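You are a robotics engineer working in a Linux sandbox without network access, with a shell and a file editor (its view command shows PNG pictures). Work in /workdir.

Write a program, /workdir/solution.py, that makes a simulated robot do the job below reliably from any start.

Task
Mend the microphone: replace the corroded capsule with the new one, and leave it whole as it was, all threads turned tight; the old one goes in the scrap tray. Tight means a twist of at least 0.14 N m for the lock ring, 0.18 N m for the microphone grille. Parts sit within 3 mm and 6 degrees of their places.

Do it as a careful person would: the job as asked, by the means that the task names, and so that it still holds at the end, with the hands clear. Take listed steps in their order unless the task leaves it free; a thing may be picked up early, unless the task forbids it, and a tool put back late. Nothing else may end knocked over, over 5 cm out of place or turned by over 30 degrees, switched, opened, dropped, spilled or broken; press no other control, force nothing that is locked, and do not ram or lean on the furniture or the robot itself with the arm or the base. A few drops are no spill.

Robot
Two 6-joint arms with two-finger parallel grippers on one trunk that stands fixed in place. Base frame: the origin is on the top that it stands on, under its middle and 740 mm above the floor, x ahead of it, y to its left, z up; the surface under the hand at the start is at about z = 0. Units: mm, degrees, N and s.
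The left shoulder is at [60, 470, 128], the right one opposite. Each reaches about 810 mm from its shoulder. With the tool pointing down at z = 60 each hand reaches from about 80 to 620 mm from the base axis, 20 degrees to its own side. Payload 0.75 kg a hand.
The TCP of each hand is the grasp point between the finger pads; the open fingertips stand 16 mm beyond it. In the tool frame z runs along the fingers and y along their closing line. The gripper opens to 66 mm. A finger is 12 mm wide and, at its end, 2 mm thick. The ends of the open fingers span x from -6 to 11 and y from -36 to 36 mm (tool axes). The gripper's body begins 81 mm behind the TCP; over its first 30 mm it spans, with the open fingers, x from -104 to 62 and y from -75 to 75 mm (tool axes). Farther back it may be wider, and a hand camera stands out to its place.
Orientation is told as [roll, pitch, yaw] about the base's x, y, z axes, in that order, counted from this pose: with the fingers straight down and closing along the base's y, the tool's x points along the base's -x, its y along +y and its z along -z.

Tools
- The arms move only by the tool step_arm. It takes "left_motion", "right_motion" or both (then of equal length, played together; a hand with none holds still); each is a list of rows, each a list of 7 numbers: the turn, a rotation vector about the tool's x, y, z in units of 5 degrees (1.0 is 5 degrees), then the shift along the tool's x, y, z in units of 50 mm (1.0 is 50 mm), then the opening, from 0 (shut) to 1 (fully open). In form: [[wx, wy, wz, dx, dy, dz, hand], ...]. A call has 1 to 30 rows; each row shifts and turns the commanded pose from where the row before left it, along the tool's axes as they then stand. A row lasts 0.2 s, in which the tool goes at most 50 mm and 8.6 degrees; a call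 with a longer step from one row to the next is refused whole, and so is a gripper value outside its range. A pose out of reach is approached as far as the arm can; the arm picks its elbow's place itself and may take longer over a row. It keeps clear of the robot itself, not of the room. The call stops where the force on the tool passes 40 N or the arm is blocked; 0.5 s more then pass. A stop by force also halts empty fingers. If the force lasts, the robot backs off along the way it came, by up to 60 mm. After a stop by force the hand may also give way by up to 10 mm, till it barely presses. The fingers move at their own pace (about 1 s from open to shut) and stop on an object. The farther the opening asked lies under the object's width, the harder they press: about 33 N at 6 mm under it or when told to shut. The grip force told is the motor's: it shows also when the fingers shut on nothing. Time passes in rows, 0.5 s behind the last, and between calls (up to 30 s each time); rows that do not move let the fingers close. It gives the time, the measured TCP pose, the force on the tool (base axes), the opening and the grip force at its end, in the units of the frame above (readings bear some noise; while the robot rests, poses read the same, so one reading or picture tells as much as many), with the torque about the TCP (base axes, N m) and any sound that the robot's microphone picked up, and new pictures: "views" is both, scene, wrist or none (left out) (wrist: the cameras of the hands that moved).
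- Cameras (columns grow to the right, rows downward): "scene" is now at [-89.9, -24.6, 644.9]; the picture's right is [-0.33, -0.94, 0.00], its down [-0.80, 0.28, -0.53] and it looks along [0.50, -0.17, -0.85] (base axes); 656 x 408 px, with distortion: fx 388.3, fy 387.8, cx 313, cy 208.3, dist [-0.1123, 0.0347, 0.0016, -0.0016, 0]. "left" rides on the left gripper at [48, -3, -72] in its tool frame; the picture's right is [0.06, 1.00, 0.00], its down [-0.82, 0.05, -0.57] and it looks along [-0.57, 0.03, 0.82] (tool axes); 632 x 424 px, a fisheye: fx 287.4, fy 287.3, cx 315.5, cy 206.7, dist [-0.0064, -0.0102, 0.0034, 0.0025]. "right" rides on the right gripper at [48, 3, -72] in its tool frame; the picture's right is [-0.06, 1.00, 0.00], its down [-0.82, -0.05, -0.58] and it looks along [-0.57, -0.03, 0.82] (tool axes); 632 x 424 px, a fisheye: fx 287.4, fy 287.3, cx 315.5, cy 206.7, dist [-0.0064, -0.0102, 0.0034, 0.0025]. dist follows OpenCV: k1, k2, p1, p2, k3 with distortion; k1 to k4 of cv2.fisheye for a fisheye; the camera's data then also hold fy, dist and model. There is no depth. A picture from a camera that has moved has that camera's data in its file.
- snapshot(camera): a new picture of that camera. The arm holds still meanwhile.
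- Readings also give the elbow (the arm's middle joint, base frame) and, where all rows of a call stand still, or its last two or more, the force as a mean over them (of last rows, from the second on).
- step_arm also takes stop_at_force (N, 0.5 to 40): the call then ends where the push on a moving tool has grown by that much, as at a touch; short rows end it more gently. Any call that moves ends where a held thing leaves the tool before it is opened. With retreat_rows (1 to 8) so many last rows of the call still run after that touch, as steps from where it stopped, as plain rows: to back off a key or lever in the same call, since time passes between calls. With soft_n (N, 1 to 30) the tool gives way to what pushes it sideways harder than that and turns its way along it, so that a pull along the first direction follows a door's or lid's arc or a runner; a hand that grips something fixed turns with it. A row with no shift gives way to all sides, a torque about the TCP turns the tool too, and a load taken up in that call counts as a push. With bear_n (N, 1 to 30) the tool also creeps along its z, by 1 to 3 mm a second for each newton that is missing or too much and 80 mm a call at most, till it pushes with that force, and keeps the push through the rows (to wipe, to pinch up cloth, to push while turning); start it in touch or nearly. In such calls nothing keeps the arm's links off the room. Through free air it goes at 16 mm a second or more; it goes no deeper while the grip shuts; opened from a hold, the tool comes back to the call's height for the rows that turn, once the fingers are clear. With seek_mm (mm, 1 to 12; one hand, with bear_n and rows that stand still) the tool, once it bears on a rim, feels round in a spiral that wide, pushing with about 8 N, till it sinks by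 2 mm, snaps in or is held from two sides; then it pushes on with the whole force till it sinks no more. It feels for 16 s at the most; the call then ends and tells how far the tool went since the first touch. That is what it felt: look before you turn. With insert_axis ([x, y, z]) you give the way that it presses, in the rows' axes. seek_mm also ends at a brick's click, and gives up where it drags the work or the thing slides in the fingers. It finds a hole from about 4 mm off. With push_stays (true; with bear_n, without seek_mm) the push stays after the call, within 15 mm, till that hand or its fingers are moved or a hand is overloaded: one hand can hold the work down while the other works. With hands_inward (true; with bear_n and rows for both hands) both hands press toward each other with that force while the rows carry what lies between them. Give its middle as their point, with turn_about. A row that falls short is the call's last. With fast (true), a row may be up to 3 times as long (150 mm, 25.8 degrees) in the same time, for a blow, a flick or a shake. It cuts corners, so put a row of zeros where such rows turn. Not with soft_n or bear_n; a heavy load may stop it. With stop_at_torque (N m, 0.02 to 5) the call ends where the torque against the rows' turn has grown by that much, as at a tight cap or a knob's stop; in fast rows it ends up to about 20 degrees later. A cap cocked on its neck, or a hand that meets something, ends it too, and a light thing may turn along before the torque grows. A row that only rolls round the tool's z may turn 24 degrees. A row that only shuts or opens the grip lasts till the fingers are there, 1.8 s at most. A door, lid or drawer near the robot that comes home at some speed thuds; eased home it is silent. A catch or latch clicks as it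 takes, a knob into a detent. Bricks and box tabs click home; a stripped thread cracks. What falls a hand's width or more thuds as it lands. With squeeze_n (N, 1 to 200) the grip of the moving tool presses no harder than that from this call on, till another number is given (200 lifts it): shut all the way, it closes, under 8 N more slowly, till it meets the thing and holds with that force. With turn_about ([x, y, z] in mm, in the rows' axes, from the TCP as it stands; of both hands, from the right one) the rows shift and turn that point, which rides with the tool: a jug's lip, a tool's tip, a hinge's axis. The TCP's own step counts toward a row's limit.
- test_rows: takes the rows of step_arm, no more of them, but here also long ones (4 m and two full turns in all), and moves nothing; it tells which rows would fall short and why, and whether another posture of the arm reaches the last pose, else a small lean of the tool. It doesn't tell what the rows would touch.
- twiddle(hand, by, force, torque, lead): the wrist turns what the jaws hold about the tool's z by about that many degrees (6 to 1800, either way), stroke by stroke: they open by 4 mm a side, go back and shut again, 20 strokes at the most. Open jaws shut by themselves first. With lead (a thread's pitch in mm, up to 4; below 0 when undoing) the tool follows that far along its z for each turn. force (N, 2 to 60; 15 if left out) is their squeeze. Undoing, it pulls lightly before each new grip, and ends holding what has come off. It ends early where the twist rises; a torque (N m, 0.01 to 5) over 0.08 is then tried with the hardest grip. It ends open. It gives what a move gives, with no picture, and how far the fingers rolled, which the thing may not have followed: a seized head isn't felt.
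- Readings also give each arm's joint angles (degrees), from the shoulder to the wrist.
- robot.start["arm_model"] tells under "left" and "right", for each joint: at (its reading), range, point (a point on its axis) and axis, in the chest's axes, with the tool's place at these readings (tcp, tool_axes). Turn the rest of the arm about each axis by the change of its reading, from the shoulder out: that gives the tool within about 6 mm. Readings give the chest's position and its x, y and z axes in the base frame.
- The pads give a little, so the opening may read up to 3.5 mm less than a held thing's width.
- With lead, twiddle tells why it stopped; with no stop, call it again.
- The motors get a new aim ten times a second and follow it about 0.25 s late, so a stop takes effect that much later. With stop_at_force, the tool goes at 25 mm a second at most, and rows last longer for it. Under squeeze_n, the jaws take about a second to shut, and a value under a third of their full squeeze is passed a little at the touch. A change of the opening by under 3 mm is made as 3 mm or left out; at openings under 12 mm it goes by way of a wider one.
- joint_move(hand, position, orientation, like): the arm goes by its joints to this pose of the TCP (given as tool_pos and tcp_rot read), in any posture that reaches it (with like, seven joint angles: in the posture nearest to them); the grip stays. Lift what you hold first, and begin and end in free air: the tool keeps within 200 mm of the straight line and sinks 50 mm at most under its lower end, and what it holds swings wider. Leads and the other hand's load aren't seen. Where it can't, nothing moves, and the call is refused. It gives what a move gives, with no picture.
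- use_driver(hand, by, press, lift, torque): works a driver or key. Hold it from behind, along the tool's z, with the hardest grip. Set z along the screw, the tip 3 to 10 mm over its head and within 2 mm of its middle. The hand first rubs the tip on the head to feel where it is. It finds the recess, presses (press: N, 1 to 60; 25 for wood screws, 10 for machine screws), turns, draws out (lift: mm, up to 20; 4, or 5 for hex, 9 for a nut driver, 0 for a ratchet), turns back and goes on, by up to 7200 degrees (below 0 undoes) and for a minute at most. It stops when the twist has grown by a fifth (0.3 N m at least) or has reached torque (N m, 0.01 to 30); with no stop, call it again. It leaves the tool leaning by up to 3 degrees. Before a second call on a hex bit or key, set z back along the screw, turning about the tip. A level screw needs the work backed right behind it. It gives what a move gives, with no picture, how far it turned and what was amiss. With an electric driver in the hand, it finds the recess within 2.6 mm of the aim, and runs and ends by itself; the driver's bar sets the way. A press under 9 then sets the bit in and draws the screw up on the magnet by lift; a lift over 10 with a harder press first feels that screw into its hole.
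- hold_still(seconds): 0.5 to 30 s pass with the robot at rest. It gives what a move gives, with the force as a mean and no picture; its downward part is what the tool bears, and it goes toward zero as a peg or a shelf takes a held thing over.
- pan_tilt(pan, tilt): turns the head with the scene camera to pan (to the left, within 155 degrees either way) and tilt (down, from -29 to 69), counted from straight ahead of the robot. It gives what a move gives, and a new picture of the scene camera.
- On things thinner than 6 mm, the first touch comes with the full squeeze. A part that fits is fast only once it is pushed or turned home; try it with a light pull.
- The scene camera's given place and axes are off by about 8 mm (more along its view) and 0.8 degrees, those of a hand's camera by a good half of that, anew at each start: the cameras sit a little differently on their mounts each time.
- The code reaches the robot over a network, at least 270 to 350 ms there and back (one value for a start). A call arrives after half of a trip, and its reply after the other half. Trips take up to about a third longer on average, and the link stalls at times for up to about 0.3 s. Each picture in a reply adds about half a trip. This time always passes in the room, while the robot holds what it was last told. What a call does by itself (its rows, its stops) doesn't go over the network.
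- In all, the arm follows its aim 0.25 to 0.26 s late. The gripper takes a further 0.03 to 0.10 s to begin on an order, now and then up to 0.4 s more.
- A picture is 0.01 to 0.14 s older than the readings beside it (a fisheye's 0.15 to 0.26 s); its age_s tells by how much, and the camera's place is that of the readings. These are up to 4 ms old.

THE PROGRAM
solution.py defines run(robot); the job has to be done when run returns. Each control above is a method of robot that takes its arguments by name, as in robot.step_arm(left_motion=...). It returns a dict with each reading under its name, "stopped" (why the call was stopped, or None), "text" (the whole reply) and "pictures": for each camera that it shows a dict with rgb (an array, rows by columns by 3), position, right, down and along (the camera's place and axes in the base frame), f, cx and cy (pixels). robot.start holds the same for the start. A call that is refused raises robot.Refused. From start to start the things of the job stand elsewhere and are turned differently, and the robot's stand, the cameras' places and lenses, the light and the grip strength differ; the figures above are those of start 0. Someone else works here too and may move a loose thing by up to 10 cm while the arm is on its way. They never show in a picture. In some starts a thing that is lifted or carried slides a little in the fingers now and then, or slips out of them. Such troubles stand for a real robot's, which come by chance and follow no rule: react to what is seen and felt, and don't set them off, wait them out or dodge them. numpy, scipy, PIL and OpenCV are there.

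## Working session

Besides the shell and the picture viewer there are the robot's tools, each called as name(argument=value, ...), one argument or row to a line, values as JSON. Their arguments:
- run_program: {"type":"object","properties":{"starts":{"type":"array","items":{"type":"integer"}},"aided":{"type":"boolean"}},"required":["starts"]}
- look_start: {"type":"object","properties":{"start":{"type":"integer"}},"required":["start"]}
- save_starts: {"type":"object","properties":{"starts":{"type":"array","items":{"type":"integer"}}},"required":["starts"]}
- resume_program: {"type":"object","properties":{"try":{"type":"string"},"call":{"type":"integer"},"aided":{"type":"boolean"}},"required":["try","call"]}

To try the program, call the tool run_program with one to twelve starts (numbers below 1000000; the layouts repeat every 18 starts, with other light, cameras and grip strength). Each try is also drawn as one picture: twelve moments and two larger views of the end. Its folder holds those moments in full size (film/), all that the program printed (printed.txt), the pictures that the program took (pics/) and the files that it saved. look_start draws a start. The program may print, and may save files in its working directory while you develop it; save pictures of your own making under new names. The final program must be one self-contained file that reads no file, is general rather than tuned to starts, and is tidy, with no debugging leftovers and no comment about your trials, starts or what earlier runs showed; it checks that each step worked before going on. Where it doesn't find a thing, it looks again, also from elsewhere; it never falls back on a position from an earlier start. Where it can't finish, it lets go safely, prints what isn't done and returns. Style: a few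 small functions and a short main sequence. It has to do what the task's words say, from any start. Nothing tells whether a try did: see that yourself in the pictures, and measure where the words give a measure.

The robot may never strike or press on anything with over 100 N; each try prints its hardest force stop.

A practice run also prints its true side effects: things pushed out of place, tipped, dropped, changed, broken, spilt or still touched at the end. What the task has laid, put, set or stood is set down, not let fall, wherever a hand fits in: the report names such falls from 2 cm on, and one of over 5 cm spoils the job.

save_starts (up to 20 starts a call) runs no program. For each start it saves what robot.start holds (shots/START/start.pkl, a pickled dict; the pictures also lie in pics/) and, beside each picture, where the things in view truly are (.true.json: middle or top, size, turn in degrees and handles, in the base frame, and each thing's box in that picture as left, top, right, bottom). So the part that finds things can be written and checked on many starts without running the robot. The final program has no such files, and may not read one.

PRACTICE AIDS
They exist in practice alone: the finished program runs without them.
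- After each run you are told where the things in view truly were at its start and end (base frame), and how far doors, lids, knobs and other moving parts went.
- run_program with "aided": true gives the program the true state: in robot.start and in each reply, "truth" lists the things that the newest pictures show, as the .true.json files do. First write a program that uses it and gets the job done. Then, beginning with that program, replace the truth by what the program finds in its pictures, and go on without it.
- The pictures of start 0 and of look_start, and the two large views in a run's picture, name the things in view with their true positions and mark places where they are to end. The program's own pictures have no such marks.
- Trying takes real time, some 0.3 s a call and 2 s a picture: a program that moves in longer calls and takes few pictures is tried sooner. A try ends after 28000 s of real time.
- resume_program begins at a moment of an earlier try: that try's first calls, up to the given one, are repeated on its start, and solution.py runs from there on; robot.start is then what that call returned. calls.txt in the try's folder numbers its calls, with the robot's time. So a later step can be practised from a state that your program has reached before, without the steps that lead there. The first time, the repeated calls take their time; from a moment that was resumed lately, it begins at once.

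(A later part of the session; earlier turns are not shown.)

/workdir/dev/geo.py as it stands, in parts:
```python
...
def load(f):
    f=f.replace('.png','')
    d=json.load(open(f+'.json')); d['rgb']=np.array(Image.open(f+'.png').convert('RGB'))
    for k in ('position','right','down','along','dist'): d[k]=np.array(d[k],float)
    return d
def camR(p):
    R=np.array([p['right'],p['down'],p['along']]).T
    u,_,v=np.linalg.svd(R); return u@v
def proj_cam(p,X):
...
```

View /workdir/pics/s.png

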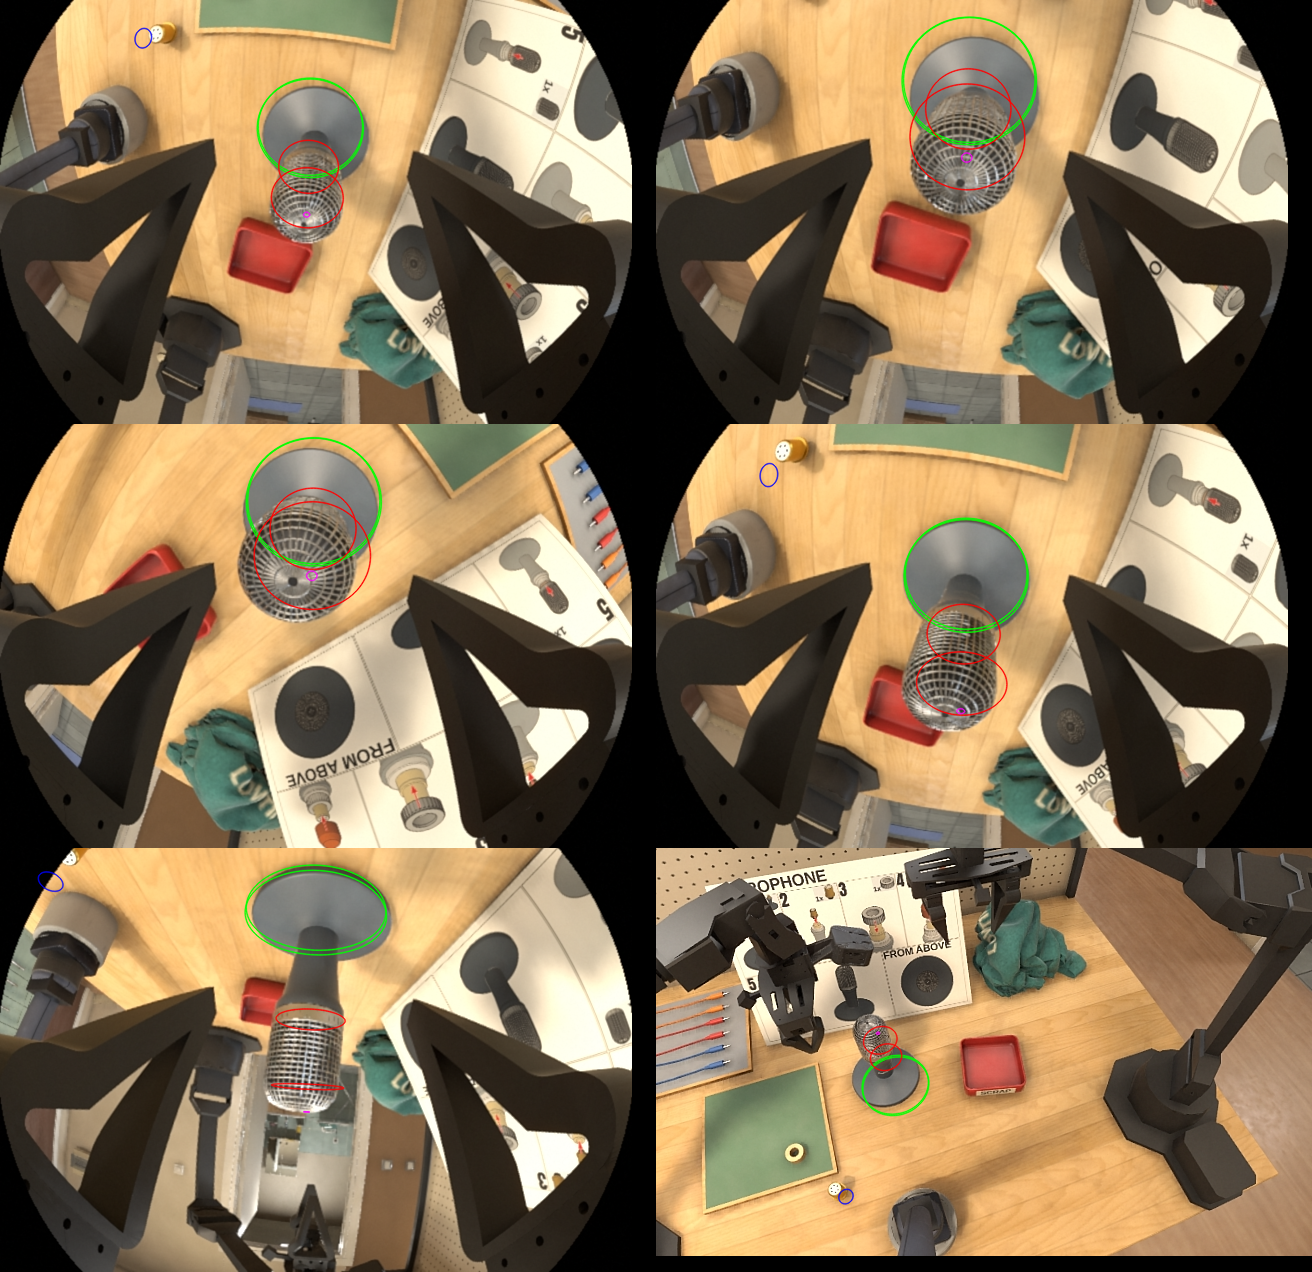

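```bash
cd /workdir; cat > dev/base.py <<'EOF'
import os, sys, time, pickle
import numpy as np
from scipy.spatial.transform import Rotation as Rot
R0=np.diag([-1.,1,-1])
def rot(rpy): return Rot.from_euler('xyz',rpy,degrees=True).as_matrix()@R0
def rv(v): return Rot.from_rotvec(v,degrees=True).as_matrix()
class Log:
    def __init__(s,robot):
        s.r=robot; s.start=robot.start; s.Refused=robot.Refused; s.log=[('start',{},s.slim(robot.start))]; s.last=robot.start
    def slim(s,r):
        d={k:v for k,v in r.items() if k!='pictures'}
        d['pictures']={c:{a:b for a,b in p.items() if a!='rgb'} for c,p in (r.get('pictures') or {}).items()}
        return d
    def __getattr__(s,n):
        def f(**k):
            r=getattr(s.r,n)(**k); s.log.append((n,k,s.slim(r)))
            if 'left_tool_pos' in r: s.last=r
            pickle.dump(s.log,open('log.pkl','wb'))
            return r
        return f
def rows_to(p0,Ra,p1,Rb,op,step=40,ang=8):
    v=Rot.from_matrix(Ra.T@Rb).as_rotvec(degrees=True)
    n=int(max(1,np.ceil(np.linalg.norm(p1-p0)/step),np.ceil(np.linalg.norm(v)/ang)))
    rows=[];R=Ra
    for i in range(n):
        d=R.T@(p1-p0)/n
        rows.append([*(v/n/5),*(d/50),op]); R=R@rv(v/n)
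    return [[float(v) for v in r] for r in rows]
class Arm:
    def __init__(s,robot,side): s.r=robot; s.side=side; s.op=1.0
    def get(s,k): return np.array(s.r.last[s.side+'_'+k])
    @property
    def p(s): return s.get('tool_pos')
    @property
    def R(s): return rot(s.get('tcp_rot'))
    def rows(s,rows,**k):
        r=s.r.step_arm(**{s.side+'_motion':[[float(v) for v in x] for x in rows]},**k); s.op=rows[-1][6]; return r
    def go(s,p,R=None,op=None,step=40,still=0,**k):
        op=s.op if op is None else op
        rows=rows_to(s.p,s.R,np.array(p,float),s.R if R is None else R,op,step)+[[0,0,0,0,0,0,op]]*still
        while rows:
            r=s.rows(rows[:30],**k); rows=rows[30:]
        return r
    def snap(s): return s.r.snapshot(camera=s.side)['pictures'][s.side]
    def show(s,tag=''):
        r=s.r.last; extra=[l for l in r['text'].split('\n') if not l.startswith(('left_','right_','chest','head','time_s'))]
        print(f"[{len(s.r.log)-1}] {tag} t={r['time_s']} p={s.p} rot={s.get('tcp_rot')} F={s.get('wrist_force')} T={s.get('ft_torque')} w={s.get('width')} g={s.get('grip_force')} q={s.get('joint angles')} stop={r['stopped']} {extra}")
def truth(r,*names):
    for t in r.get('truth') or []:
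        if 'centre' in t and any(n in t['name'] for n in names or ('desk','grille','caps','ring','foam','wind')): print('    T',t['name'],t['centre'],t.get('size'),'yaw',t.get('yaw'),'tilt',t.get('tilt'))
def find(r,name):
    return [t for t in r['truth'] if name in t['name'] and 'centre' in t][0]
EOF
cat > solution.py <<'EOF'
import sys; sys.path.insert(0,'/workdir/dev')
from base import *
def run(robot):
    robot=Log(robot); L,Rr=Arm(robot,'left'),Arm(robot,'right')
    m=np.array(find(robot.start,'desk')['centre'])*[1,1,0]
    Rr.go([200,-300,280],rot([0,0,60]))
    for A,sg in ((L,1),(Rr,-1)):
        base=-60*sg
        for d,yaw in [((0,80,260),0),((0,0,210),0),((0,20,210),0),((0,0,210),0),((20,0,210),0),((0,0,210),0),((0,0,230),0),((0,0,210),0),((0,0,210),60),((0,0,210),120),((0,0,210),60),((0,0,210),0),((0,0,210),-60),((0,0,210),-120),((0,0,210),-60),((0,0,210),0),((0,150,210),0),((0,150,100),0),((0,220,100),0),((-100,200,100),0),((-100,200,260),0)]:
            tgt=m+np.array(d)*[1,sg,1]
            A.go(tgt,rot([0,0,base+yaw]),still=2); A.go(tgt,rot([0,0,base+yaw]),still=2); A.show(str((d,yaw))); A.snap()
        A.go([200,300*sg,280],rot([0,0,-60*sg]))
EOF
```

```text
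(no output)
```

run_program(
  starts=[0,2,11],
  aided=true,
)

```text
start 0: the program ran to its end; ended at 183 s after 129 calls; force stops 0; side effects: none; picture: runs/003_start0/film.png
truly, at the start (base frame, mm): desk microphone middle [275.0, -6.0, 60.0], turned -74.0 degrees; new capsule middle [91.0, 113.0, 18.0], turned -179.0 degrees; microphone grille middle [275.0, -6.0, 134.0], turned -74.0 degrees; scrap tray top [227.0, -196.0, 4.0], turned -104.0 degrees; scrap tray middle [227.0, -196.0, 15.0], turned -104.0 degrees; microphone leaflet middle [497.0, -13.0, 133.0], turned -95.0 degrees; microphone board middle [235.0, 220.0, 11.0], turned -90.0 degrees; blue plug middle [399.0, 296.0, 15.0], turned 49.0 degrees; blue plug middle [437.0, 296.0, 15.0], turned 42.0 degrees; teal t-shirt middle [472.0, -352.0, 44.0], its own corners (two of the hem, then the upper outer ends) [[378.0, -360.0, 4.0], [482.0, -334.0, 2.0], [391.0, -481.0, 12.0], [403.0, -293.0, 1.0]], the middle of its top edge [582.0, -384.0, 4.0], 12% lying open; red plug middle [471.0, 296.0, 15.0], turned 42.0 degrees; red plug middle [509.0, 296.0, 15.0], turned 76.0 degrees; orange plug middle [543.0, 296.0, 15.0], turned 54.0 degrees; blue patch lead middle [418.0, 393.0, 11.0]; short lead board middle [490.0, 360.0, 5.0], turned -90.0 degrees; orange plug middle [581.0, 296.0, 15.0], turned 153.0 degrees
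truly, at the end (base frame, mm): desk microphone middle [275.0, -6.0, 60.0], turned -74.0 degrees; new capsule middle [91.0, 113.0, 18.0], turned -179.0 degrees; microphone grille middle [275.0, -6.0, 134.0], turned -74.0 degrees; scrap tray top [227.0, -196.0, 4.0], turned -104.0 degrees; microphone board middle [235.0, 220.0, 11.0], turned -90.0 degrees; scrap tray middle [227.0, -196.0, 15.0], turned -104.0 degrees; blue plug middle [399.0, 296.0, 15.0], turned 49.0 degrees; blue plug middle [437.0, 296.0, 15.0], turned 42.0 degrees; blue patch lead middle [418.0, 393.0, 11.0]; teal t-shirt middle [472.0, -352.0, 44.0], its own corners (two of the hem, then the upper outer ends) [[378.0, -360.0, 4.0], [482.0, -334.0, 2.0], [391.0, -481.0, 12.0], [403.0, -293.0, 1.0]], the middle of its top edge [582.0, -384.0, 4.0], 12% lying open; red plug middle [471.0, 296.0, 15.0], turned 42.0 degrees; short lead board middle [490.0, 360.0, 5.0], turned -90.0 degrees; red patch lead middle [490.0, 392.0, 11.0]; red plug middle [509.0, 296.0, 15.0], turned 76.0 degrees; orange plug middle [543.0, 296.0, 15.0], turned 54.0 degrees
2 103.1   5.2] stop=None ["right joints allow a turn about the tool's z of: [170.0, -180.0]"]
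[103] ((0, 0, 210), -60) t=146.0 p=[275.2  -6.7 208.9] rot=[-0.4  0.  -0.3] F=[1.8 2.1 0.3] T=[-0.04  0.1  -0.01] w=66.1 g=0.0 q=[ 6.510e+01  3.480e+01  0.000e+00  4.200e+01 -1.000e-01  1.036e+02
  6.540e+01] stop=None ["right joints allow a turn about the tool's z of: [110.0, -240.0]"]
[106] ((0, 0, 210), -120) t=150.9 p=[275.7  -5.1 209. ] rot=[  0.1   0.  -59.9] F=[3.9 9.8 2.5] T=[-0.03 -0.01 -0.02] w=66.1 g=0.1 q=[ 65.1  34.7   0.   42.2   0.  102.9 124.9] stop=None ["right joints allow a turn about the tool's z of: [50.0, -300.0]"]
[109] ((0, 0, 210), -60) t=155.8 p=[273.8  -6.7 211.5] rot=[ 0.1  0.1 -0.2] F=[-0.6 -1.6 -2.7] T=[ 0.14 -0.02  0.04] w=66.1 g=0.1 q=[ 65.1  34.2   0.   42.6   0.2 103.2  65.3] stop=None ["right joints allow a turn about the tool's z of: [110.0, -240.0]"]
[112] ((0, 0, 210), 0) t=160.6 p=[275.4  -6.9 213.4] rot=[-0.2 -0.3 60.2] F=[-4.  -9.1 -4.7] T=[ 0.16 -0.06 -0.02] w=66.1 g=0.1 q=[ 65.1  34.3   0.   42.1  -0.2 103.4   4.9] stop=None ["right joints allow a turn about the tool's z of: [170.0, -180.0]"]
[115] ((0, 150, 210), 0) t=164.7 p=[ 276.3 -157.1  210.1] rot=[ 0.  -0.1 60.1] F=[3.7 5.6 1.8] T=[-0.11 -0.03  0.  ] w=66.1 g=0.1 q=[55.3  4.   0.  88.5  0.  87.4 -4.8] stop=None ["right joints allow a turn about the tool's z of: [180.0, -170.0]"]
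[118] ((0, 150, 100), 0) t=168.6 p=[ 273.2 -154.6   99.2] rot=[ 0.2 -0.2 60.1] F=[-0.6  0.1  3. ] T=[-0.18  0.03  0.01] w=66.1 g=0.1 q=[ 55.8   8.6   0.  104.3   0.2  67.   -4.3] stop=None ["right joints allow a turn about the tool's z of: [180.0, -170.0]"]
[121] ((0, 220, 100), 0) t=172.4 p=[ 275.9 -226.6  100.3] rot=[-0.1 -0.1 59.8] F=[ 4.   4.  -1.2] T=[-0.03  0.1  -0.04] w=66.1 g=0.1 q=[ 4.850e+01 -1.000e+00  0.000e+00  1.165e+02 -1.000e-01  6.440e+01
 -1.130e+01] stop=None ["right joints allow a turn about the tool's z of: [180.0, -160.0]"]
[124] ((-100, 200, 100), 0) t=176.2 p=[ 174.8 -206.1  100.1] rot=[-0.1 -0.4 60.5] F=[3.2 4.7 0. ] T=[-0.15 -0.02  0.03] w=66.1 g=0.1 q=[ 6.660e+01 -7.900e+00  0.000e+00  1.243e+02 -1.000e-01  6.330e+01
  6.100e+00] stop=None ["right joints allow a turn about the tool's z of: [170.0, -180.0]"]
[127] ((-100, 200, 260), 0) t=180.3 p=[ 175.4 -207.   260.5] rot=[ 0.3  0.  59.7] F=[-0.5  0.2 -2.3] T=[ 0.03  0.   -0.03] w=66.1 g=0.0 q=[ 66.1 -13.4   0.   98.3   0.3  95.1   6.4] stop=None ["right joints allow a turn about the tool's z of: [160.0, -180.0]"]

start 2: the program ran to its end; ended at 180 s after 129 calls; force stops 0; side effects: none; picture: runs/003_start2/film.png
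truly, at the start (base frame, mm): desk microphone middle [176.0, 15.0, 60.0], turned -108.0 degrees; new capsule middle [225.0, 170.0, 29.0], turned -90.0 degrees; microphone grille middle [176.0, 15.0, 134.0], turned -108.0 degrees; scrap tray top [229.0, -184.0, 4.0], turned -71.0 degrees; scrap tray middle [229.0, -184.0, 15.0], turned -71.0 degrees; microphone board middle [285.0, 220.0, 11.0], turned -90.0 degrees; microphone leaflet middle [571.0, -28.0, 133.0], turned -95.0 degrees; blue plug middle [449.0, 296.0, 15.0], turned 49.0 degrees; blue plug middle [487.0, 296.0, 15.0], turned 42.0 degrees; red plug middle [521.0, 296.0, 15.0], turned 42.0 degrees; teal t-shirt middle [522.0, -352.0, 44.0], its own corners (two of the hem, then the upper outer ends) [[428.0, -360.0, 4.0], [532.0, -334.0, 2.0], [441.0, -481.0, 12.0], [453.0, -293.0, 1.0]], the middle of its top edge [632.0, -384.0, 4.0], 12% lying open; red plug middle [559.0, 296.0, 15.0], turned 76.0 degrees; blue patch lead middle [468.0, 393.0, 11.0]
truly, at the end (base frame, mm): desk microphone middle [176.0, 15.0, 60.0], turned -108.0 degrees; new capsule middle [225.0, 170.0, 29.0], turned -90.0 degrees; microphone grille middle [176.0, 15.0, 134.0], turned -108.0 degrees; scrap tray top [229.0, -184.0, 4.0], turned -71.0 degrees; scrap tray middle [229.0, -184.0, 15.0], turned -71.0 degrees; microphone board middle [285.0, 220.0, 11.0], turned -90.0 degrees; blue plug middle [449.0, 296.0, 15.0], turned 49.0 degrees; blue plug middle [487.0, 296.0, 15.0], turned 42.0 degrees; blue patch lead middle [468.0, 393.0, 11.0]; teal t-shirt middle [522.0, -352.0, 44.0], its own corners (two of the hem, then the upper outer ends) [[428.0, -360.0, 4.0], [532.0, -334.0, 2.0], [441.0, -481.0, 12.0],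 [453.0, -293.0, 1.0]], the middle of its top edge [632.0, -384.0, 4.0], 12% lying open; red plug middle [521.0, 296.0, 15.0], turned 42.0 degrees; short lead board middle [540.0, 360.0, 5.0], turned -90.0 degrees; red patch lead middle [540.0, 392.0, 11.0]
0e+01] stop=None ["right joints allow a turn about the tool's z of: [150.0, -190.0]"]
[103] ((0, 0, 210), -60) t=144.0 p=[176.5  13.8 214.3] rot=[ 0.4 -0.2 -0.2] F=[0.6 3.3 0.8] T=[-0.14  0.05  0.02] w=65.9 g=0.0 q=[ 7.650e+01  2.990e+01  0.000e+00  4.940e+01 -1.000e-01  1.002e+02
  7.660e+01] stop=None ["right joints allow a turn about the tool's z of: [90.0, -250.0]"]
[106] ((0, 0, 210), -120) t=148.9 p=[176.4  15.4 215. ] rot=[  0.6   0.7 -60.2] F=[-0.2  1.   2. ] T=[-0.14  0.13  0.03] w=65.9 g=0.0 q=[7.650e+01 2.990e+01 0.000e+00 4.930e+01 1.000e-01 9.990e+01 1.367e+02] stop=None ["right joints allow a turn about the tool's z of: [30.0, -310.0]"]
[109] ((0, 0, 210), -60) t=153.7 p=[176.8  17.1 205.3] rot=[-0.2 -0.1  0. ] F=[0.8 7.1 3. ] T=[-0.18 -0.01 -0.01] w=65.9 g=0.0 q=[76.6 31.   0.  49.2 -0.1 99.9 76.5] stop=None ["right joints allow a turn about the tool's z of: [90.0, -250.0]"]
[112] ((0, 0, 210), 0) t=158.5 p=[175.5  14.7 208.2] rot=[ 0.   0.3 60.2] F=[ 1.3  4.3 -1.6] T=[0.12 0.02 0.  ] w=65.9 g=0.1 q=[7.660e+01 3.050e+01 0.000e+00 4.960e+01 1.000e-01 1.002e+02 1.630e+01] stop=None ["right joints allow a turn about the tool's z of: [150.0, -190.0]"]
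[115] ((0, 150, 210), 0) t=162.5 p=[ 176.4 -135.2  211.7] rot=[ 0.3 -0.7 60.2] F=[2.2 3.9 2.5] T=[-0.14  0.1  -0.02] w=65.9 g=0.0 q=[70.7 -1.3  0.  94.7  0.2 85.9 10.5] stop=None ["right joints allow a turn about the tool's z of: [160.0, -180.0]"]
[118] ((0, 150, 100), 0) t=166.6 p=[ 175.4 -135.9   98.2] rot=[ 0.   0.3 59.9] F=[-0.3 -2.5  1. ] T=[-0.07 -0.02  0.  ] w=65.9 g=0.0 q=[ 70.9   4.3   0.  110.3   0.   65.8  10.9] stop=None ["right joints allow a turn about the tool's z of: [160.0, -180.0]"]
[121] ((0, 220, 100), 0) t=170.1 p=[ 176.9 -205.8  100.3] rot=[-0.1 -0.2 60.3] F=[1.  4.8 0.3] T=[-0.14  0.06  0.02] w=65.9 g=0.1 q=[ 6.620e+01 -7.500e+00  0.000e+00  1.239e+02 -1.000e-01  6.350e+01
  5.900e+00] stop=None ["right joints allow a turn about the tool's z of: [170.0, -180.0]"]
[124] ((-100, 200, 100), 0) t=173.9 p=[  75.  -186.2  100.9] rot=[-0.2 -0.1 60.3] F=[-0.1 -2.7  1.1] T=[-0.08 -0.01  0.05] w=65.9 g=0.0 q=[ 87.1  -8.3   0.  124.7  -0.2  63.7  26.9] stop=None ["right joints allow a turn about the tool's z of: [140.0, -200.0]"]
[127] ((-100, 200, 260), 0) t=177.9 p=[  76.3 -184.7  259.6] rot=[-0.1  0.2 59.7] F=[-0.5  2.2 -1. ] T=[ 0.01 -0.05  0.  ] w=65.9 g=0.1 q=[ 86.7 -13.5   0.   98.6   0.   95.2  26.9] stop=None ["right joints allow a turn about the tool's z of: [140.0, -200.0]"]

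start 11: the program ran to its end; ended at 183 s after 129 calls; force stops 0; side effects: none; picture: runs/003_start11/film.png
truly, at the start (base frame, mm): desk microphone middle [209.0, 9.0, 60.0], turned -80.0 degrees; new capsule middle [195.0, 172.0, 29.0], turned -92.0 degrees; microphone grille middle [209.0, 9.0, 134.0], turned -80.0 degrees; scrap tray top [242.0, -187.0, 4.0], turned -87.0 degrees; scrap tray middle [242.0, -187.0, 15.0], turned -87.0 degrees; microphone board middle [257.0, 220.0, 11.0], turned -92.0 degrees; microphone leaflet middle [540.0, 3.0, 133.0], turned -91.0 degrees; blue plug middle [449.0, 296.0, 15.0], turned 49.0 degrees; blue plug middle [487.0, 296.0, 15.0], turned 42.0 degrees; red plug middle [521.0, 296.0, 15.0], turned 42.0 degrees; teal t-shirt middle [522.0, -352.0, 44.0], its own corners (two of the hem, then the upper outer ends) [[428.0, -360.0, 4.0], [532.0, -334.0, 2.0], [441.0, -481.0, 12.0], [453.0, -293.0, 1.0]], the middle of its top edge [632.0, -384.0, 4.0], 12% lying open; red plug middle [559.0, 296.0, 15.0], turned 76.0 degrees; blue patch lead middle [468.0, 393.0, 11.0]; orange plug middle [593.0, 296.0, 15.0], turned 54.0 degrees; short lead board middle [540.0, 360.0, 5.0], turned -90.0 degrees; red patch lead middle [540.0, 392.0, 11.0]
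truly, at the end (base frame, mm): desk microphone middle [209.0, 9.0, 60.0], turned -80.0 degrees; new capsule middle [195.0, 172.0, 29.0], turned -92.0 degrees; microphone grille middle [209.0, 9.0, 134.0], turned -80.0 degrees; scrap tray top [242.0, -187.0, 4.0], turned -87.0 degrees; microphone board middle [257.0, 220.0, 11.0], turned -92.0 degrees; scrap tray middle [242.0, -187.0, 15.0], turned -87.0 degrees; blue plug middle [449.0, 296.0, 15.0], turned 49.0 degrees; blue plug middle [487.0, 296.0, 15.0], turned 42.0 degrees; blue patch lead middle [468.0, 393.0, 11.0]; teal t-shirt middle [522.0, -352.0, 44.0], its own corners (two of the hem, then the upper outer ends) [[428.0, -360.0, 4.0], [532.0, -334.0, 2.0], [441.0, -481.0, 12.0], [453.0, -293.0, 1.0]], the middle of its top edge [632.0, -384.0, 4.0], 12% lying open; red plug middle [521.0, 296.0, 15.0], turned 42.0 degrees; short lead board middle [540.0, 360.0, 5.0], turned -90.0 degrees
0.01 0.07] w=66.0 g=0.1 q=[7.280e+01 3.120e+01 0.000e+00 4.780e+01 1.000e-01 1.006e+02 1.290e+01] stop=None ["right joints allow a turn about the tool's z of: [160.0, -180.0]"]
[103] ((0, 0, 210), -60) t=145.9 p=[209.  10. 205.] rot=[-0.2  0.   0. ] F=[1.7 5.5 2. ] T=[-0.06  0.04  0.02] w=66.0 g=0.0 q=[ 72.8  31.6   0.   48.3   0.  100.3  72.8] stop=None ["right joints allow a turn about the tool's z of: [100.0, -240.0]"]
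[106] ((0, 0, 210), -120) t=150.8 p=[209.    9.4 211.3] rot=[  0.   -0.1 -60.1] F=[ 0.1 -1.   0.9] T=[-0.15  0.07  0.03] w=66.0 g=0.0 q=[ 72.7  31.6   0.   47.2   0.  101.3 132.8] stop=None ["right joints allow a turn about the tool's z of: [40.0, -300.0]"]
[109] ((0, 0, 210), -60) t=155.7 p=[209.2   9.3 207. ] rot=[-0.2  0.1  0.2] F=[2.4 5.2 1.3] T=[ 0.04  0.01 -0.01] w=66.0 g=0.1 q=[7.270e+01 3.160e+01 0.000e+00 4.800e+01 1.000e-01 1.007e+02 7.250e+01] stop=None ["right joints allow a turn about the tool's z of: [100.0, -240.0]"]
[112] ((0, 0, 210), 0) t=160.6 p=[208.7   8.4 210. ] rot=[ 0.1  0.4 60.3] F=[-0.3  0.1 -1.7] T=[-0.1   0.12  0.01] w=66.0 g=0.0 q=[ 72.6  31.5   0.   47.5   0.2 101.3  12.3] stop=None ["right joints allow a turn about the tool's z of: [160.0, -180.0]"]
[115] ((0, 150, 210), 0) t=164.7 p=[ 209.9 -141.2  210.3] rot=[ 0.3 -0.4 59.9] F=[4.4 6.8 2.3] T=[-0.1   0.11  0.04] w=66.0 g=0.0 q=[65.3  0.1  0.  93.3  0.2 86.2  5.4] stop=None ["right joints allow a turn about the tool's z of: [170.0, -180.0]"]
[118] ((0, 150, 100), 0) t=168.6 p=[ 207.6 -142.4   97.3] rot=[-0.2  0.4 60.1] F=[-2.1 -1.7  1. ] T=[ 0.07 -0.01 -0.01] w=66.0 g=0.0 q=[ 65.8   5.5   0.  108.9  -0.2  66.1   5.8] stop=None ["right joints allow a turn about the tool's z of: [170.0, -180.0]"]
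[121] ((0, 220, 100), 0) t=172.3 p=[ 209.2 -212.5   98.4] rot=[-0.1  0.4 60. ] F=[2.6 5.7 0.5] T=[-0.11  0.06  0.04] w=66.0 g=0.0 q=[ 60.   -5.4   0.  122.   -0.2  63.9   0. ] stop=None ["right joints allow a turn about the tool's z of: [170.0, -170.0]"]
[124] ((-100, 200, 100), 0) t=176.2 p=[ 109.  -191.6  100.7] rot=[-0.2 -0.2 59.9] F=[ 1.   2.4 -0.5] T=[ 0.13  0.02 -0.02] w=66.0 g=0.1 q=[ 80.2  -8.7   0.  125.1  -0.3  63.6  20.4] stop=None ["right joints allow a turn about the tool's z of: [150.0, -190.0]"]
[127] ((-100, 200, 260), 0) t=180.3 p=[ 107.5 -191.   259.5] rot=[-0.1  0.  60.2] F=[ 0.4  0.4 -3.3] T=[ 0.05 -0.03  0.  ] w=66.0 g=0.0 q=[ 80.4 -14.2   0.   99.2   0.   95.   20.1] stop=None ["right joints allow a turn about the tool's z of: [150.0, -190.0]"]
```

```bash
cd /workdir; cat >> dev/geo.py <<'EOF'
def ortho(p,x0,x1,y0,y1,res=1.0,z=0,R=None,c=None,img=None):
    xs=np.arange(x0,x1,res); ys=np.arange(y0,y1,res); Y,X=np.meshgrid(ys,xs)
    P=np.c_[X.ravel(),Y.ravel(),np.full(X.size,z)]
    R=camR(p) if R is None else R; c=p['position'] if c is None else c
    Q=(P-c)@R; uv=proj_cam(p,Q).astype(np.float32); uv[Q[:,2]<0.25*np.linalg.norm(Q,axis=1)]=-10
    return cv2.remap(p['rgb'] if img is None else img,uv[:,0].reshape(X.shape),uv[:,1].reshape(X.shape),cv2.INTER_CUBIC)
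EOF
cat > dev/t2.py <<'EOF'
import sys,glob; sys.path.insert(0,'/workdir/dev')
from geo import *
fs=sorted(glob.glob('/workdir/runs/003_start2/pics/*_left.png'))
ims=[]
for k in (1,2,18):
    p=load(fs[k]); o=ortho(p,0,430,-250,350)
    g=np.log(o.astype(np.float32).sum(2)+10); h=cv2.GaussianBlur(g,(0,0),1)-cv2.GaussianBlur(g,(0,0),5)
    h=np.clip(128+h*3000,0,255).astype(np.uint8)
    ims.append(np.hstack([o,np.dstack([h]*3)]))
Image.fromarray(np.vstack(ims)).save('/workdir/pics/s.png')
EOF
python3 dev/t2.py
```

```text
(no output)
```

View /workdir/pics/s.png

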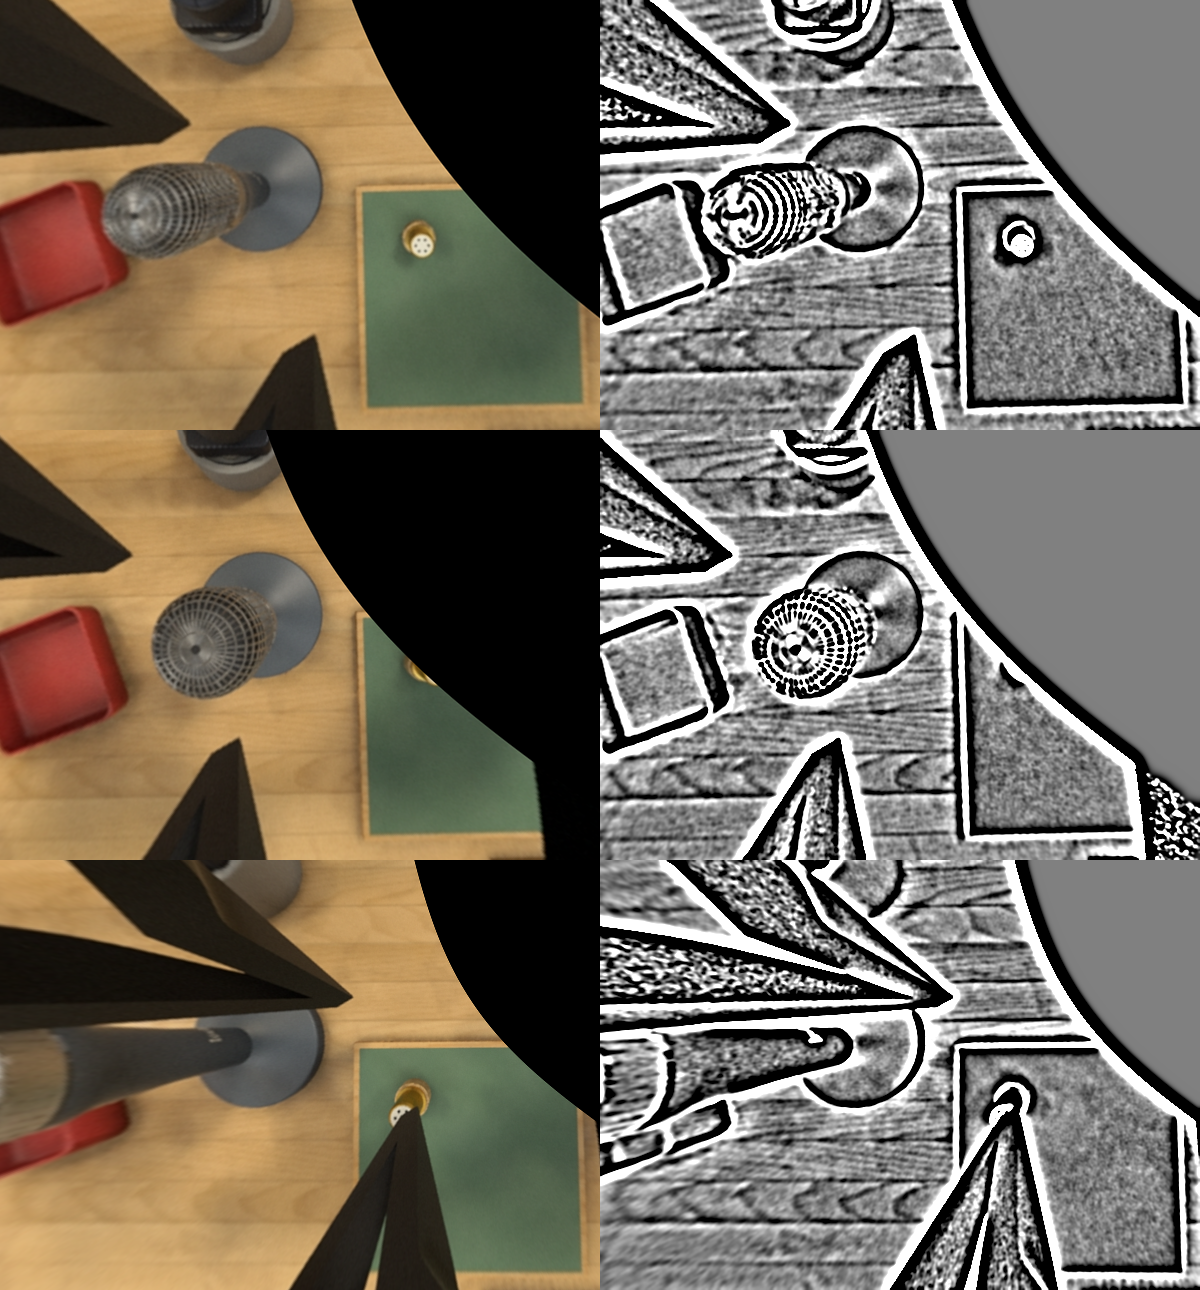

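```bash
cd /workdir; cat > dev/ba.py <<'EOF'
import sys,glob,pickle,time; sys.path.insert(0,'/workdir/dev')
from geo import *
from scipy.optimize import least_squares
from scipy.sparse import lil_matrix
X0,X1,Y0,Y1=-60,480,-420,420
def woodmask(rgb):
    f=cv2.GaussianBlur(rgb.astype(np.float32),(0,0),1.0)+4; l=np.log(f)
    a=l[...,0]-l[...,1]; b=l[...,1]-l[...,2]; v=l.mean(2)
    cand=(a>.08)&(a<.5)&(b>.25)&(b<.9)&(v>3.9)
    ma,mb,mv=np.median(a[cand]),np.median(b[cand]),np.median(v[cand])
    m=(abs(a-ma)<.09)&(abs(b-mb)<.16)&(v>mv-.7)
    return cv2.erode(cv2.morphologyEx(m.astype(np.uint8),cv2.MORPH_OPEN,np.ones((7,7))),np.ones((5,5)))
def grain(p,R=None,c=None):
    g=np.log(p['rgb'].astype(np.float32).sum(2)+10); m=woodmask(p['rgb']).astype(np.float32)
    o=ortho(p,X0,X1,Y0,Y1,R=R,c=c,img=np.dstack([g,m])); m=(o[...,1]>.99).astype(np.float32); g=o[...,0]*m
    B=lambda x,s: cv2.GaussianBlur(x,(0,0),s)
    h=(B(g,1.0)/(B(m,1.0)+1e-6)-B(g,4)/(B(m,4)+1e-6))*m
    s=np.sqrt(B(h*h,12)/(B(m,12)+1e-6))+1e-3
    return np.clip(h/s,-2.5,2.5),m
def feats(p,R=None,c=None):
    h,m=grain(p,R,c); im=np.clip(128+h*45,0,255).astype(np.uint8)
    kp,d=cv2.SIFT_create(3000,contrastThreshold=.02,edgeThreshold=20).detectAndCompute(im,cv2.erode(m.astype(np.uint8),np.ones((5,5))))
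    xy=np.array([[k.pt[1]+X0,k.pt[0]+Y0] for k in kp]); ang=np.array([k.angle for k in kp])
    return xy,d,ang,im
if __name__=='__main__':
    fs=sorted(glob.glob('/workdir/runs/003_start2/pics/*_left.png'))
    P=[load(f) for f in fs]; t=time.time(); F=[feats(p) for p in P]; print(time.time()-t)
    for j in range(len(P)):
        a,b=F[1],F[j]
        D=np.linalg.norm(a[0][:,None]-b[0][None],axis=2)<50; D&=abs((a[2][:,None]-b[2][None]+180)%360-180)<30
        ms=cv2.BFMatcher().knnMatch(a[1],b[1],2,mask=D.astype(np.uint8))
        g=[m[0] for m in ms if len(m)==2 and m[0].distance<.8*m[1].distance]
        A=a[0][[m.queryIdx for m in g]];Bb=b[0][[m.trainIdx for m in g]]
        H,inl=cv2.findHomography(A,Bb,cv2.RANSAC,2.0,maxIters=5000)
        print(j,len(b[0]),len(g),inl.sum())
    Image.fromarray(np.vstack([F[k][3] for k in (1,18)])).save('/workdir/pics/s.png')
EOF
python3 dev/ba.py
```

```text
5.340619087219238
0 2824 255 125
1 2739 2734 2734
2 2748 376 181
3 2753 449 249
4 2799 371 202
5 2773 365 179
6 2746 383 191
7 2763 386 175
8 2760 372 190
9 2804 240 112
10 2773 214 89
11 2812 260 101
12 2776 380 204
13 2796 291 131
14 2732 151 49
15 2799 294 152
16 2778 352 205
17 2764 361 164
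18 2731 288 117
19 2724 245 83
20 2736 227 65
21 2789 283 102
```

View /workdir/pics/s.png

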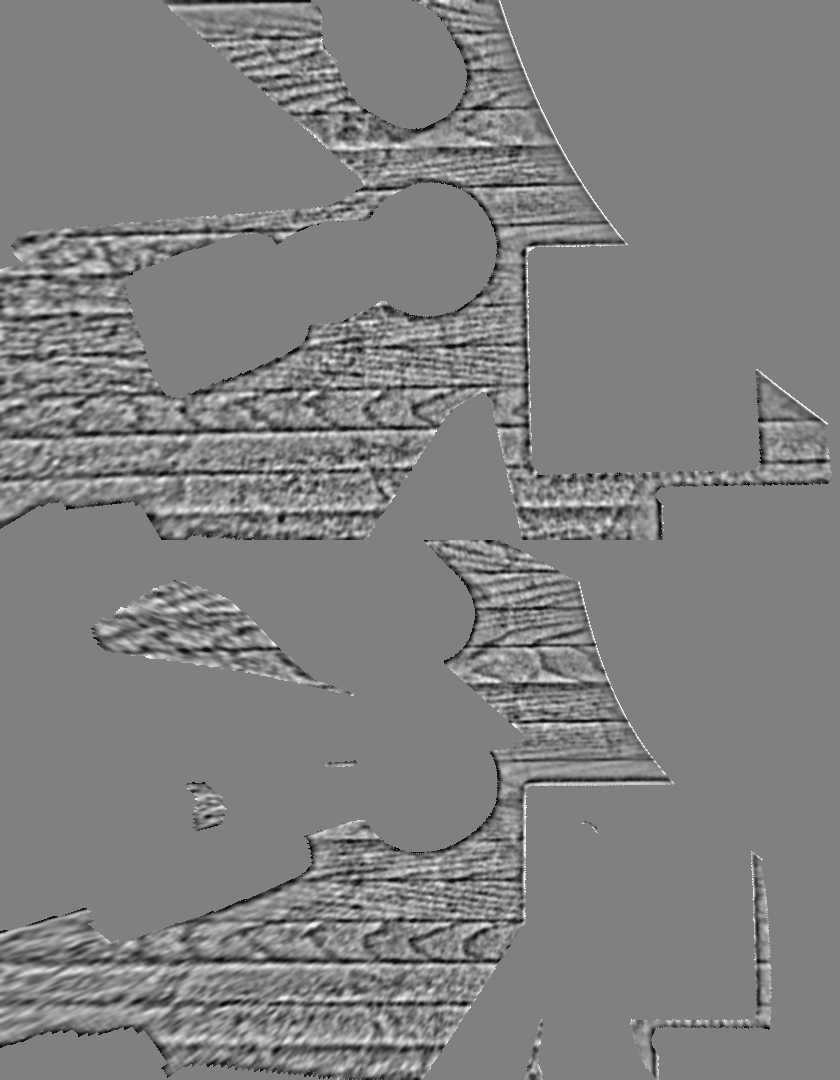

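```bash
cd /workdir; cat > dev/ba2.py <<'EOF'
from ba import *
np.set_printoptions(precision=1,suppress=True,linewidth=200)
def match(a,b,rad=50):
    D=np.linalg.norm(a[0][:,None]-b[0][None],axis=2)<rad; D&=abs((a[2][:,None]-b[2][None]+180)%360-180)<30
    ms=cv2.BFMatcher().knnMatch(a[1],b[1],2,mask=D.astype(np.uint8))
    g=[m[0] for m in ms if len(m)==2 and m[0].distance<.8*m[1].distance]
    if len(g)<20: return None
    A=a[0][[m.queryIdx for m in g]];Bb=b[0][[m.trainIdx for m in g]]
    H,inl=cv2.findHomography(A,Bb,cv2.RANSAC,2.0,maxIters=5000); inl=inl[:,0]>0
    return (A[inl],Bb[inl]) if inl.sum()>=25 else None
def solve(P):
    F=[feats(p) for p in P]; n=len(P); I=[];J=[];RA=[];RB=[]
    R0=[camR(p) for p in P]; C0=np.array([p['position'] for p in P])
    rng=np.random.default_rng(0)
    for i in range(n):
        for j in range(i+1,n):
            if j-i>1 and rng.random()>6/n*2: continue
            m=match(F[i],F[j])
            if m is None: continue
            k=rng.permutation(len(m[0]))[:80]
            for lst,xy,q in ((RA,m[0][k],i),(RB,m[1][k],j)):
                d=np.c_[xy,np.zeros(len(k))]-C0[q]; lst.append(d/np.linalg.norm(d,axis=1)[:,None])
            I+=[i]*len(k);J+=[j]*len(k)
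    I=np.array(I);J=np.array(J);RA=np.vstack(RA);RB=np.vstack(RB)
    def res(x):
        x=x.reshape(n,6); E=Rot.from_rotvec(x[:,:3],degrees=True).as_matrix(); C=C0+x[:,3:]
        a=np.einsum('kij,kj->ki',E[I],RA); b=np.einsum('kij,kj->ki',E[J],RB)
        A=C[I]-a*(C[I,2]/a[:,2])[:,None]; B=C[J]-b*(C[J,2]/b[:,2])[:,None]
        u=A-C[J];u/=np.linalg.norm(u,axis=1)[:,None]; v=B-C[I];v/=np.linalg.norm(v,axis=1)[:,None]
        w=.5*290
        return np.r_[((u-b)*w).ravel(),((v-a)*w).ravel(),(x/[40,40,40,60,60,60]).ravel()]
    S=lil_matrix((len(I)*6+n*6,n*6),dtype=int); k=np.arange(len(I))
    for off in (0,3*len(I)):
        for a in range(3):
            for b in range(6): S[off+3*k+a,6*I+b]=1; S[off+3*k+a,6*J+b]=1
    S[np.arange(n*6)+6*len(I),np.arange(n*6)]=1
    from scipy.optimize._numdiff import approx_derivative,group_columns
    S=S.tocsr(); gr=group_columns(S); x=np.zeros(n*6)
    for it in range(12):
        r=res(x); Jm=approx_derivative(res,x,sparsity=(S,gr),method='2-point',abs_step=1e-4).tocsr()
        w=np.ones(len(r)); 
        if it>2: w[:-n*6]=1/(1+(r[:-n*6]/.5)**2)
        H=(Jm.T@Jm.multiply(w[:,None])).toarray(); x=x-np.linalg.solve(H,Jm.T@(w*r))
    print('rms',np.median(abs(res(x)[:-n*6])),len(I))
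    x=x.reshape(n,6)
    return [(Rot.from_rotvec(x[i,:3],degrees=True).as_matrix()@R0[i],C0[i]+x[i,3:]) for i in range(n)]
if __name__=='__main__':
  for run in sys.argv[1:]:
    fs=sorted(f for f in glob.glob(run+'/pics/*.png') if 'scene' not in f and '000_' not in f)
    P=[load(f) for f in fs]; T=solve(P)
    pickle.dump(dict(zip(fs,T)),open(run+'/ba.pkl','wb'))
EOF
cat > dev/t3.py <<'EOF'
import sys,pickle; sys.path.insert(0,'/workdir/dev')
from geo import *; from base import rot
np.set_printoptions(precision=1,suppress=True,linewidth=200,formatter={'float':lambda v:'%6.1f'%v})
run=sys.argv[1]; T=pickle.load(open(run+'/ba.pkl','rb')); log=pickle.load(open(run+'/log.pkl','rb'))
for f,(R,c) in T.items():
    n,side=f.split('/')[-1][:-4].split('_'); p=load(f); r=log[int(n)-1][2]
    E=R@camR(p).T; tcp=np.array(r[side+'_tool_pos']); t=c+E@(tcp-p['position'])
    print(n,side[0],tcp,'%5.0f'%r[side+'_tcp_rot'][2],'rot',Rot.from_matrix(E).as_rotvec(degrees=True),'dtcp',t-tcp,'F',np.array(r[side+'_wrist_force']))
EOF
cd dev; time python3 ba2.py /workdir/runs/003_start2; python3 t3.py /workdir/runs/003_start2
```

```text
rms 0.12375429264306001 19201
real	1m42.438s
user	1m36.084s
sys	0m14.190s
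Traceback (most recent call last):
  File "/workdir/dev/t3.py", line 7, in <module>
    E=R@camR(p).T; tcp=np.array(r[side+'_tool_pos']); t=c+E@(tcp-p['position'])
                                ~^^^^^^^^^^^^^^^^^^
KeyError: 'left_tool_pos'
```

```bash
cd /workdir; head -8 runs/003_start2/calls.txt; ls runs/003_start2/pics | head -12; python3 -c "
import pickle
for i,l in enumerate(pickle.load(open('runs/003_start2/log.pkl','rb'))[:8]): print(i,l[0],list(l[2].keys())[:4])"
```

```text
1 2.4 s step_arm
2 5.2 s step_arm
3 6.7 s step_arm
4 7.0 s snapshot
5 9.0 s step_arm
6 10.5 s step_arm
7 10.8 s snapshot
8 12.4 s step_arm
000_left.json
000_left.png
000_right.json
000_right.png
000_scene.json
000_scene.png
005_left.json
005_left.png
009_left.json
009_left.png
012_left.json
012_left.png
0 start ['stopped', 'text', 'time_s', 'left_tool_pos']
1 step_arm ['stopped', 'text', 'time_s', 'left_tool_pos']
2 step_arm ['stopped', 'text', 'time_s', 'left_tool_pos']
3 step_arm ['stopped', 'text', 'time_s', 'left_tool_pos']
4 snapshot ['stopped', 'text', 'taken', 'truth']
5 step_arm ['stopped', 'text', 'time_s', 'left_tool_pos']
6 step_arm ['stopped', 'text', 'time_s', 'left_tool_pos']
7 snapshot ['stopped', 'text', 'taken', 'truth']
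```

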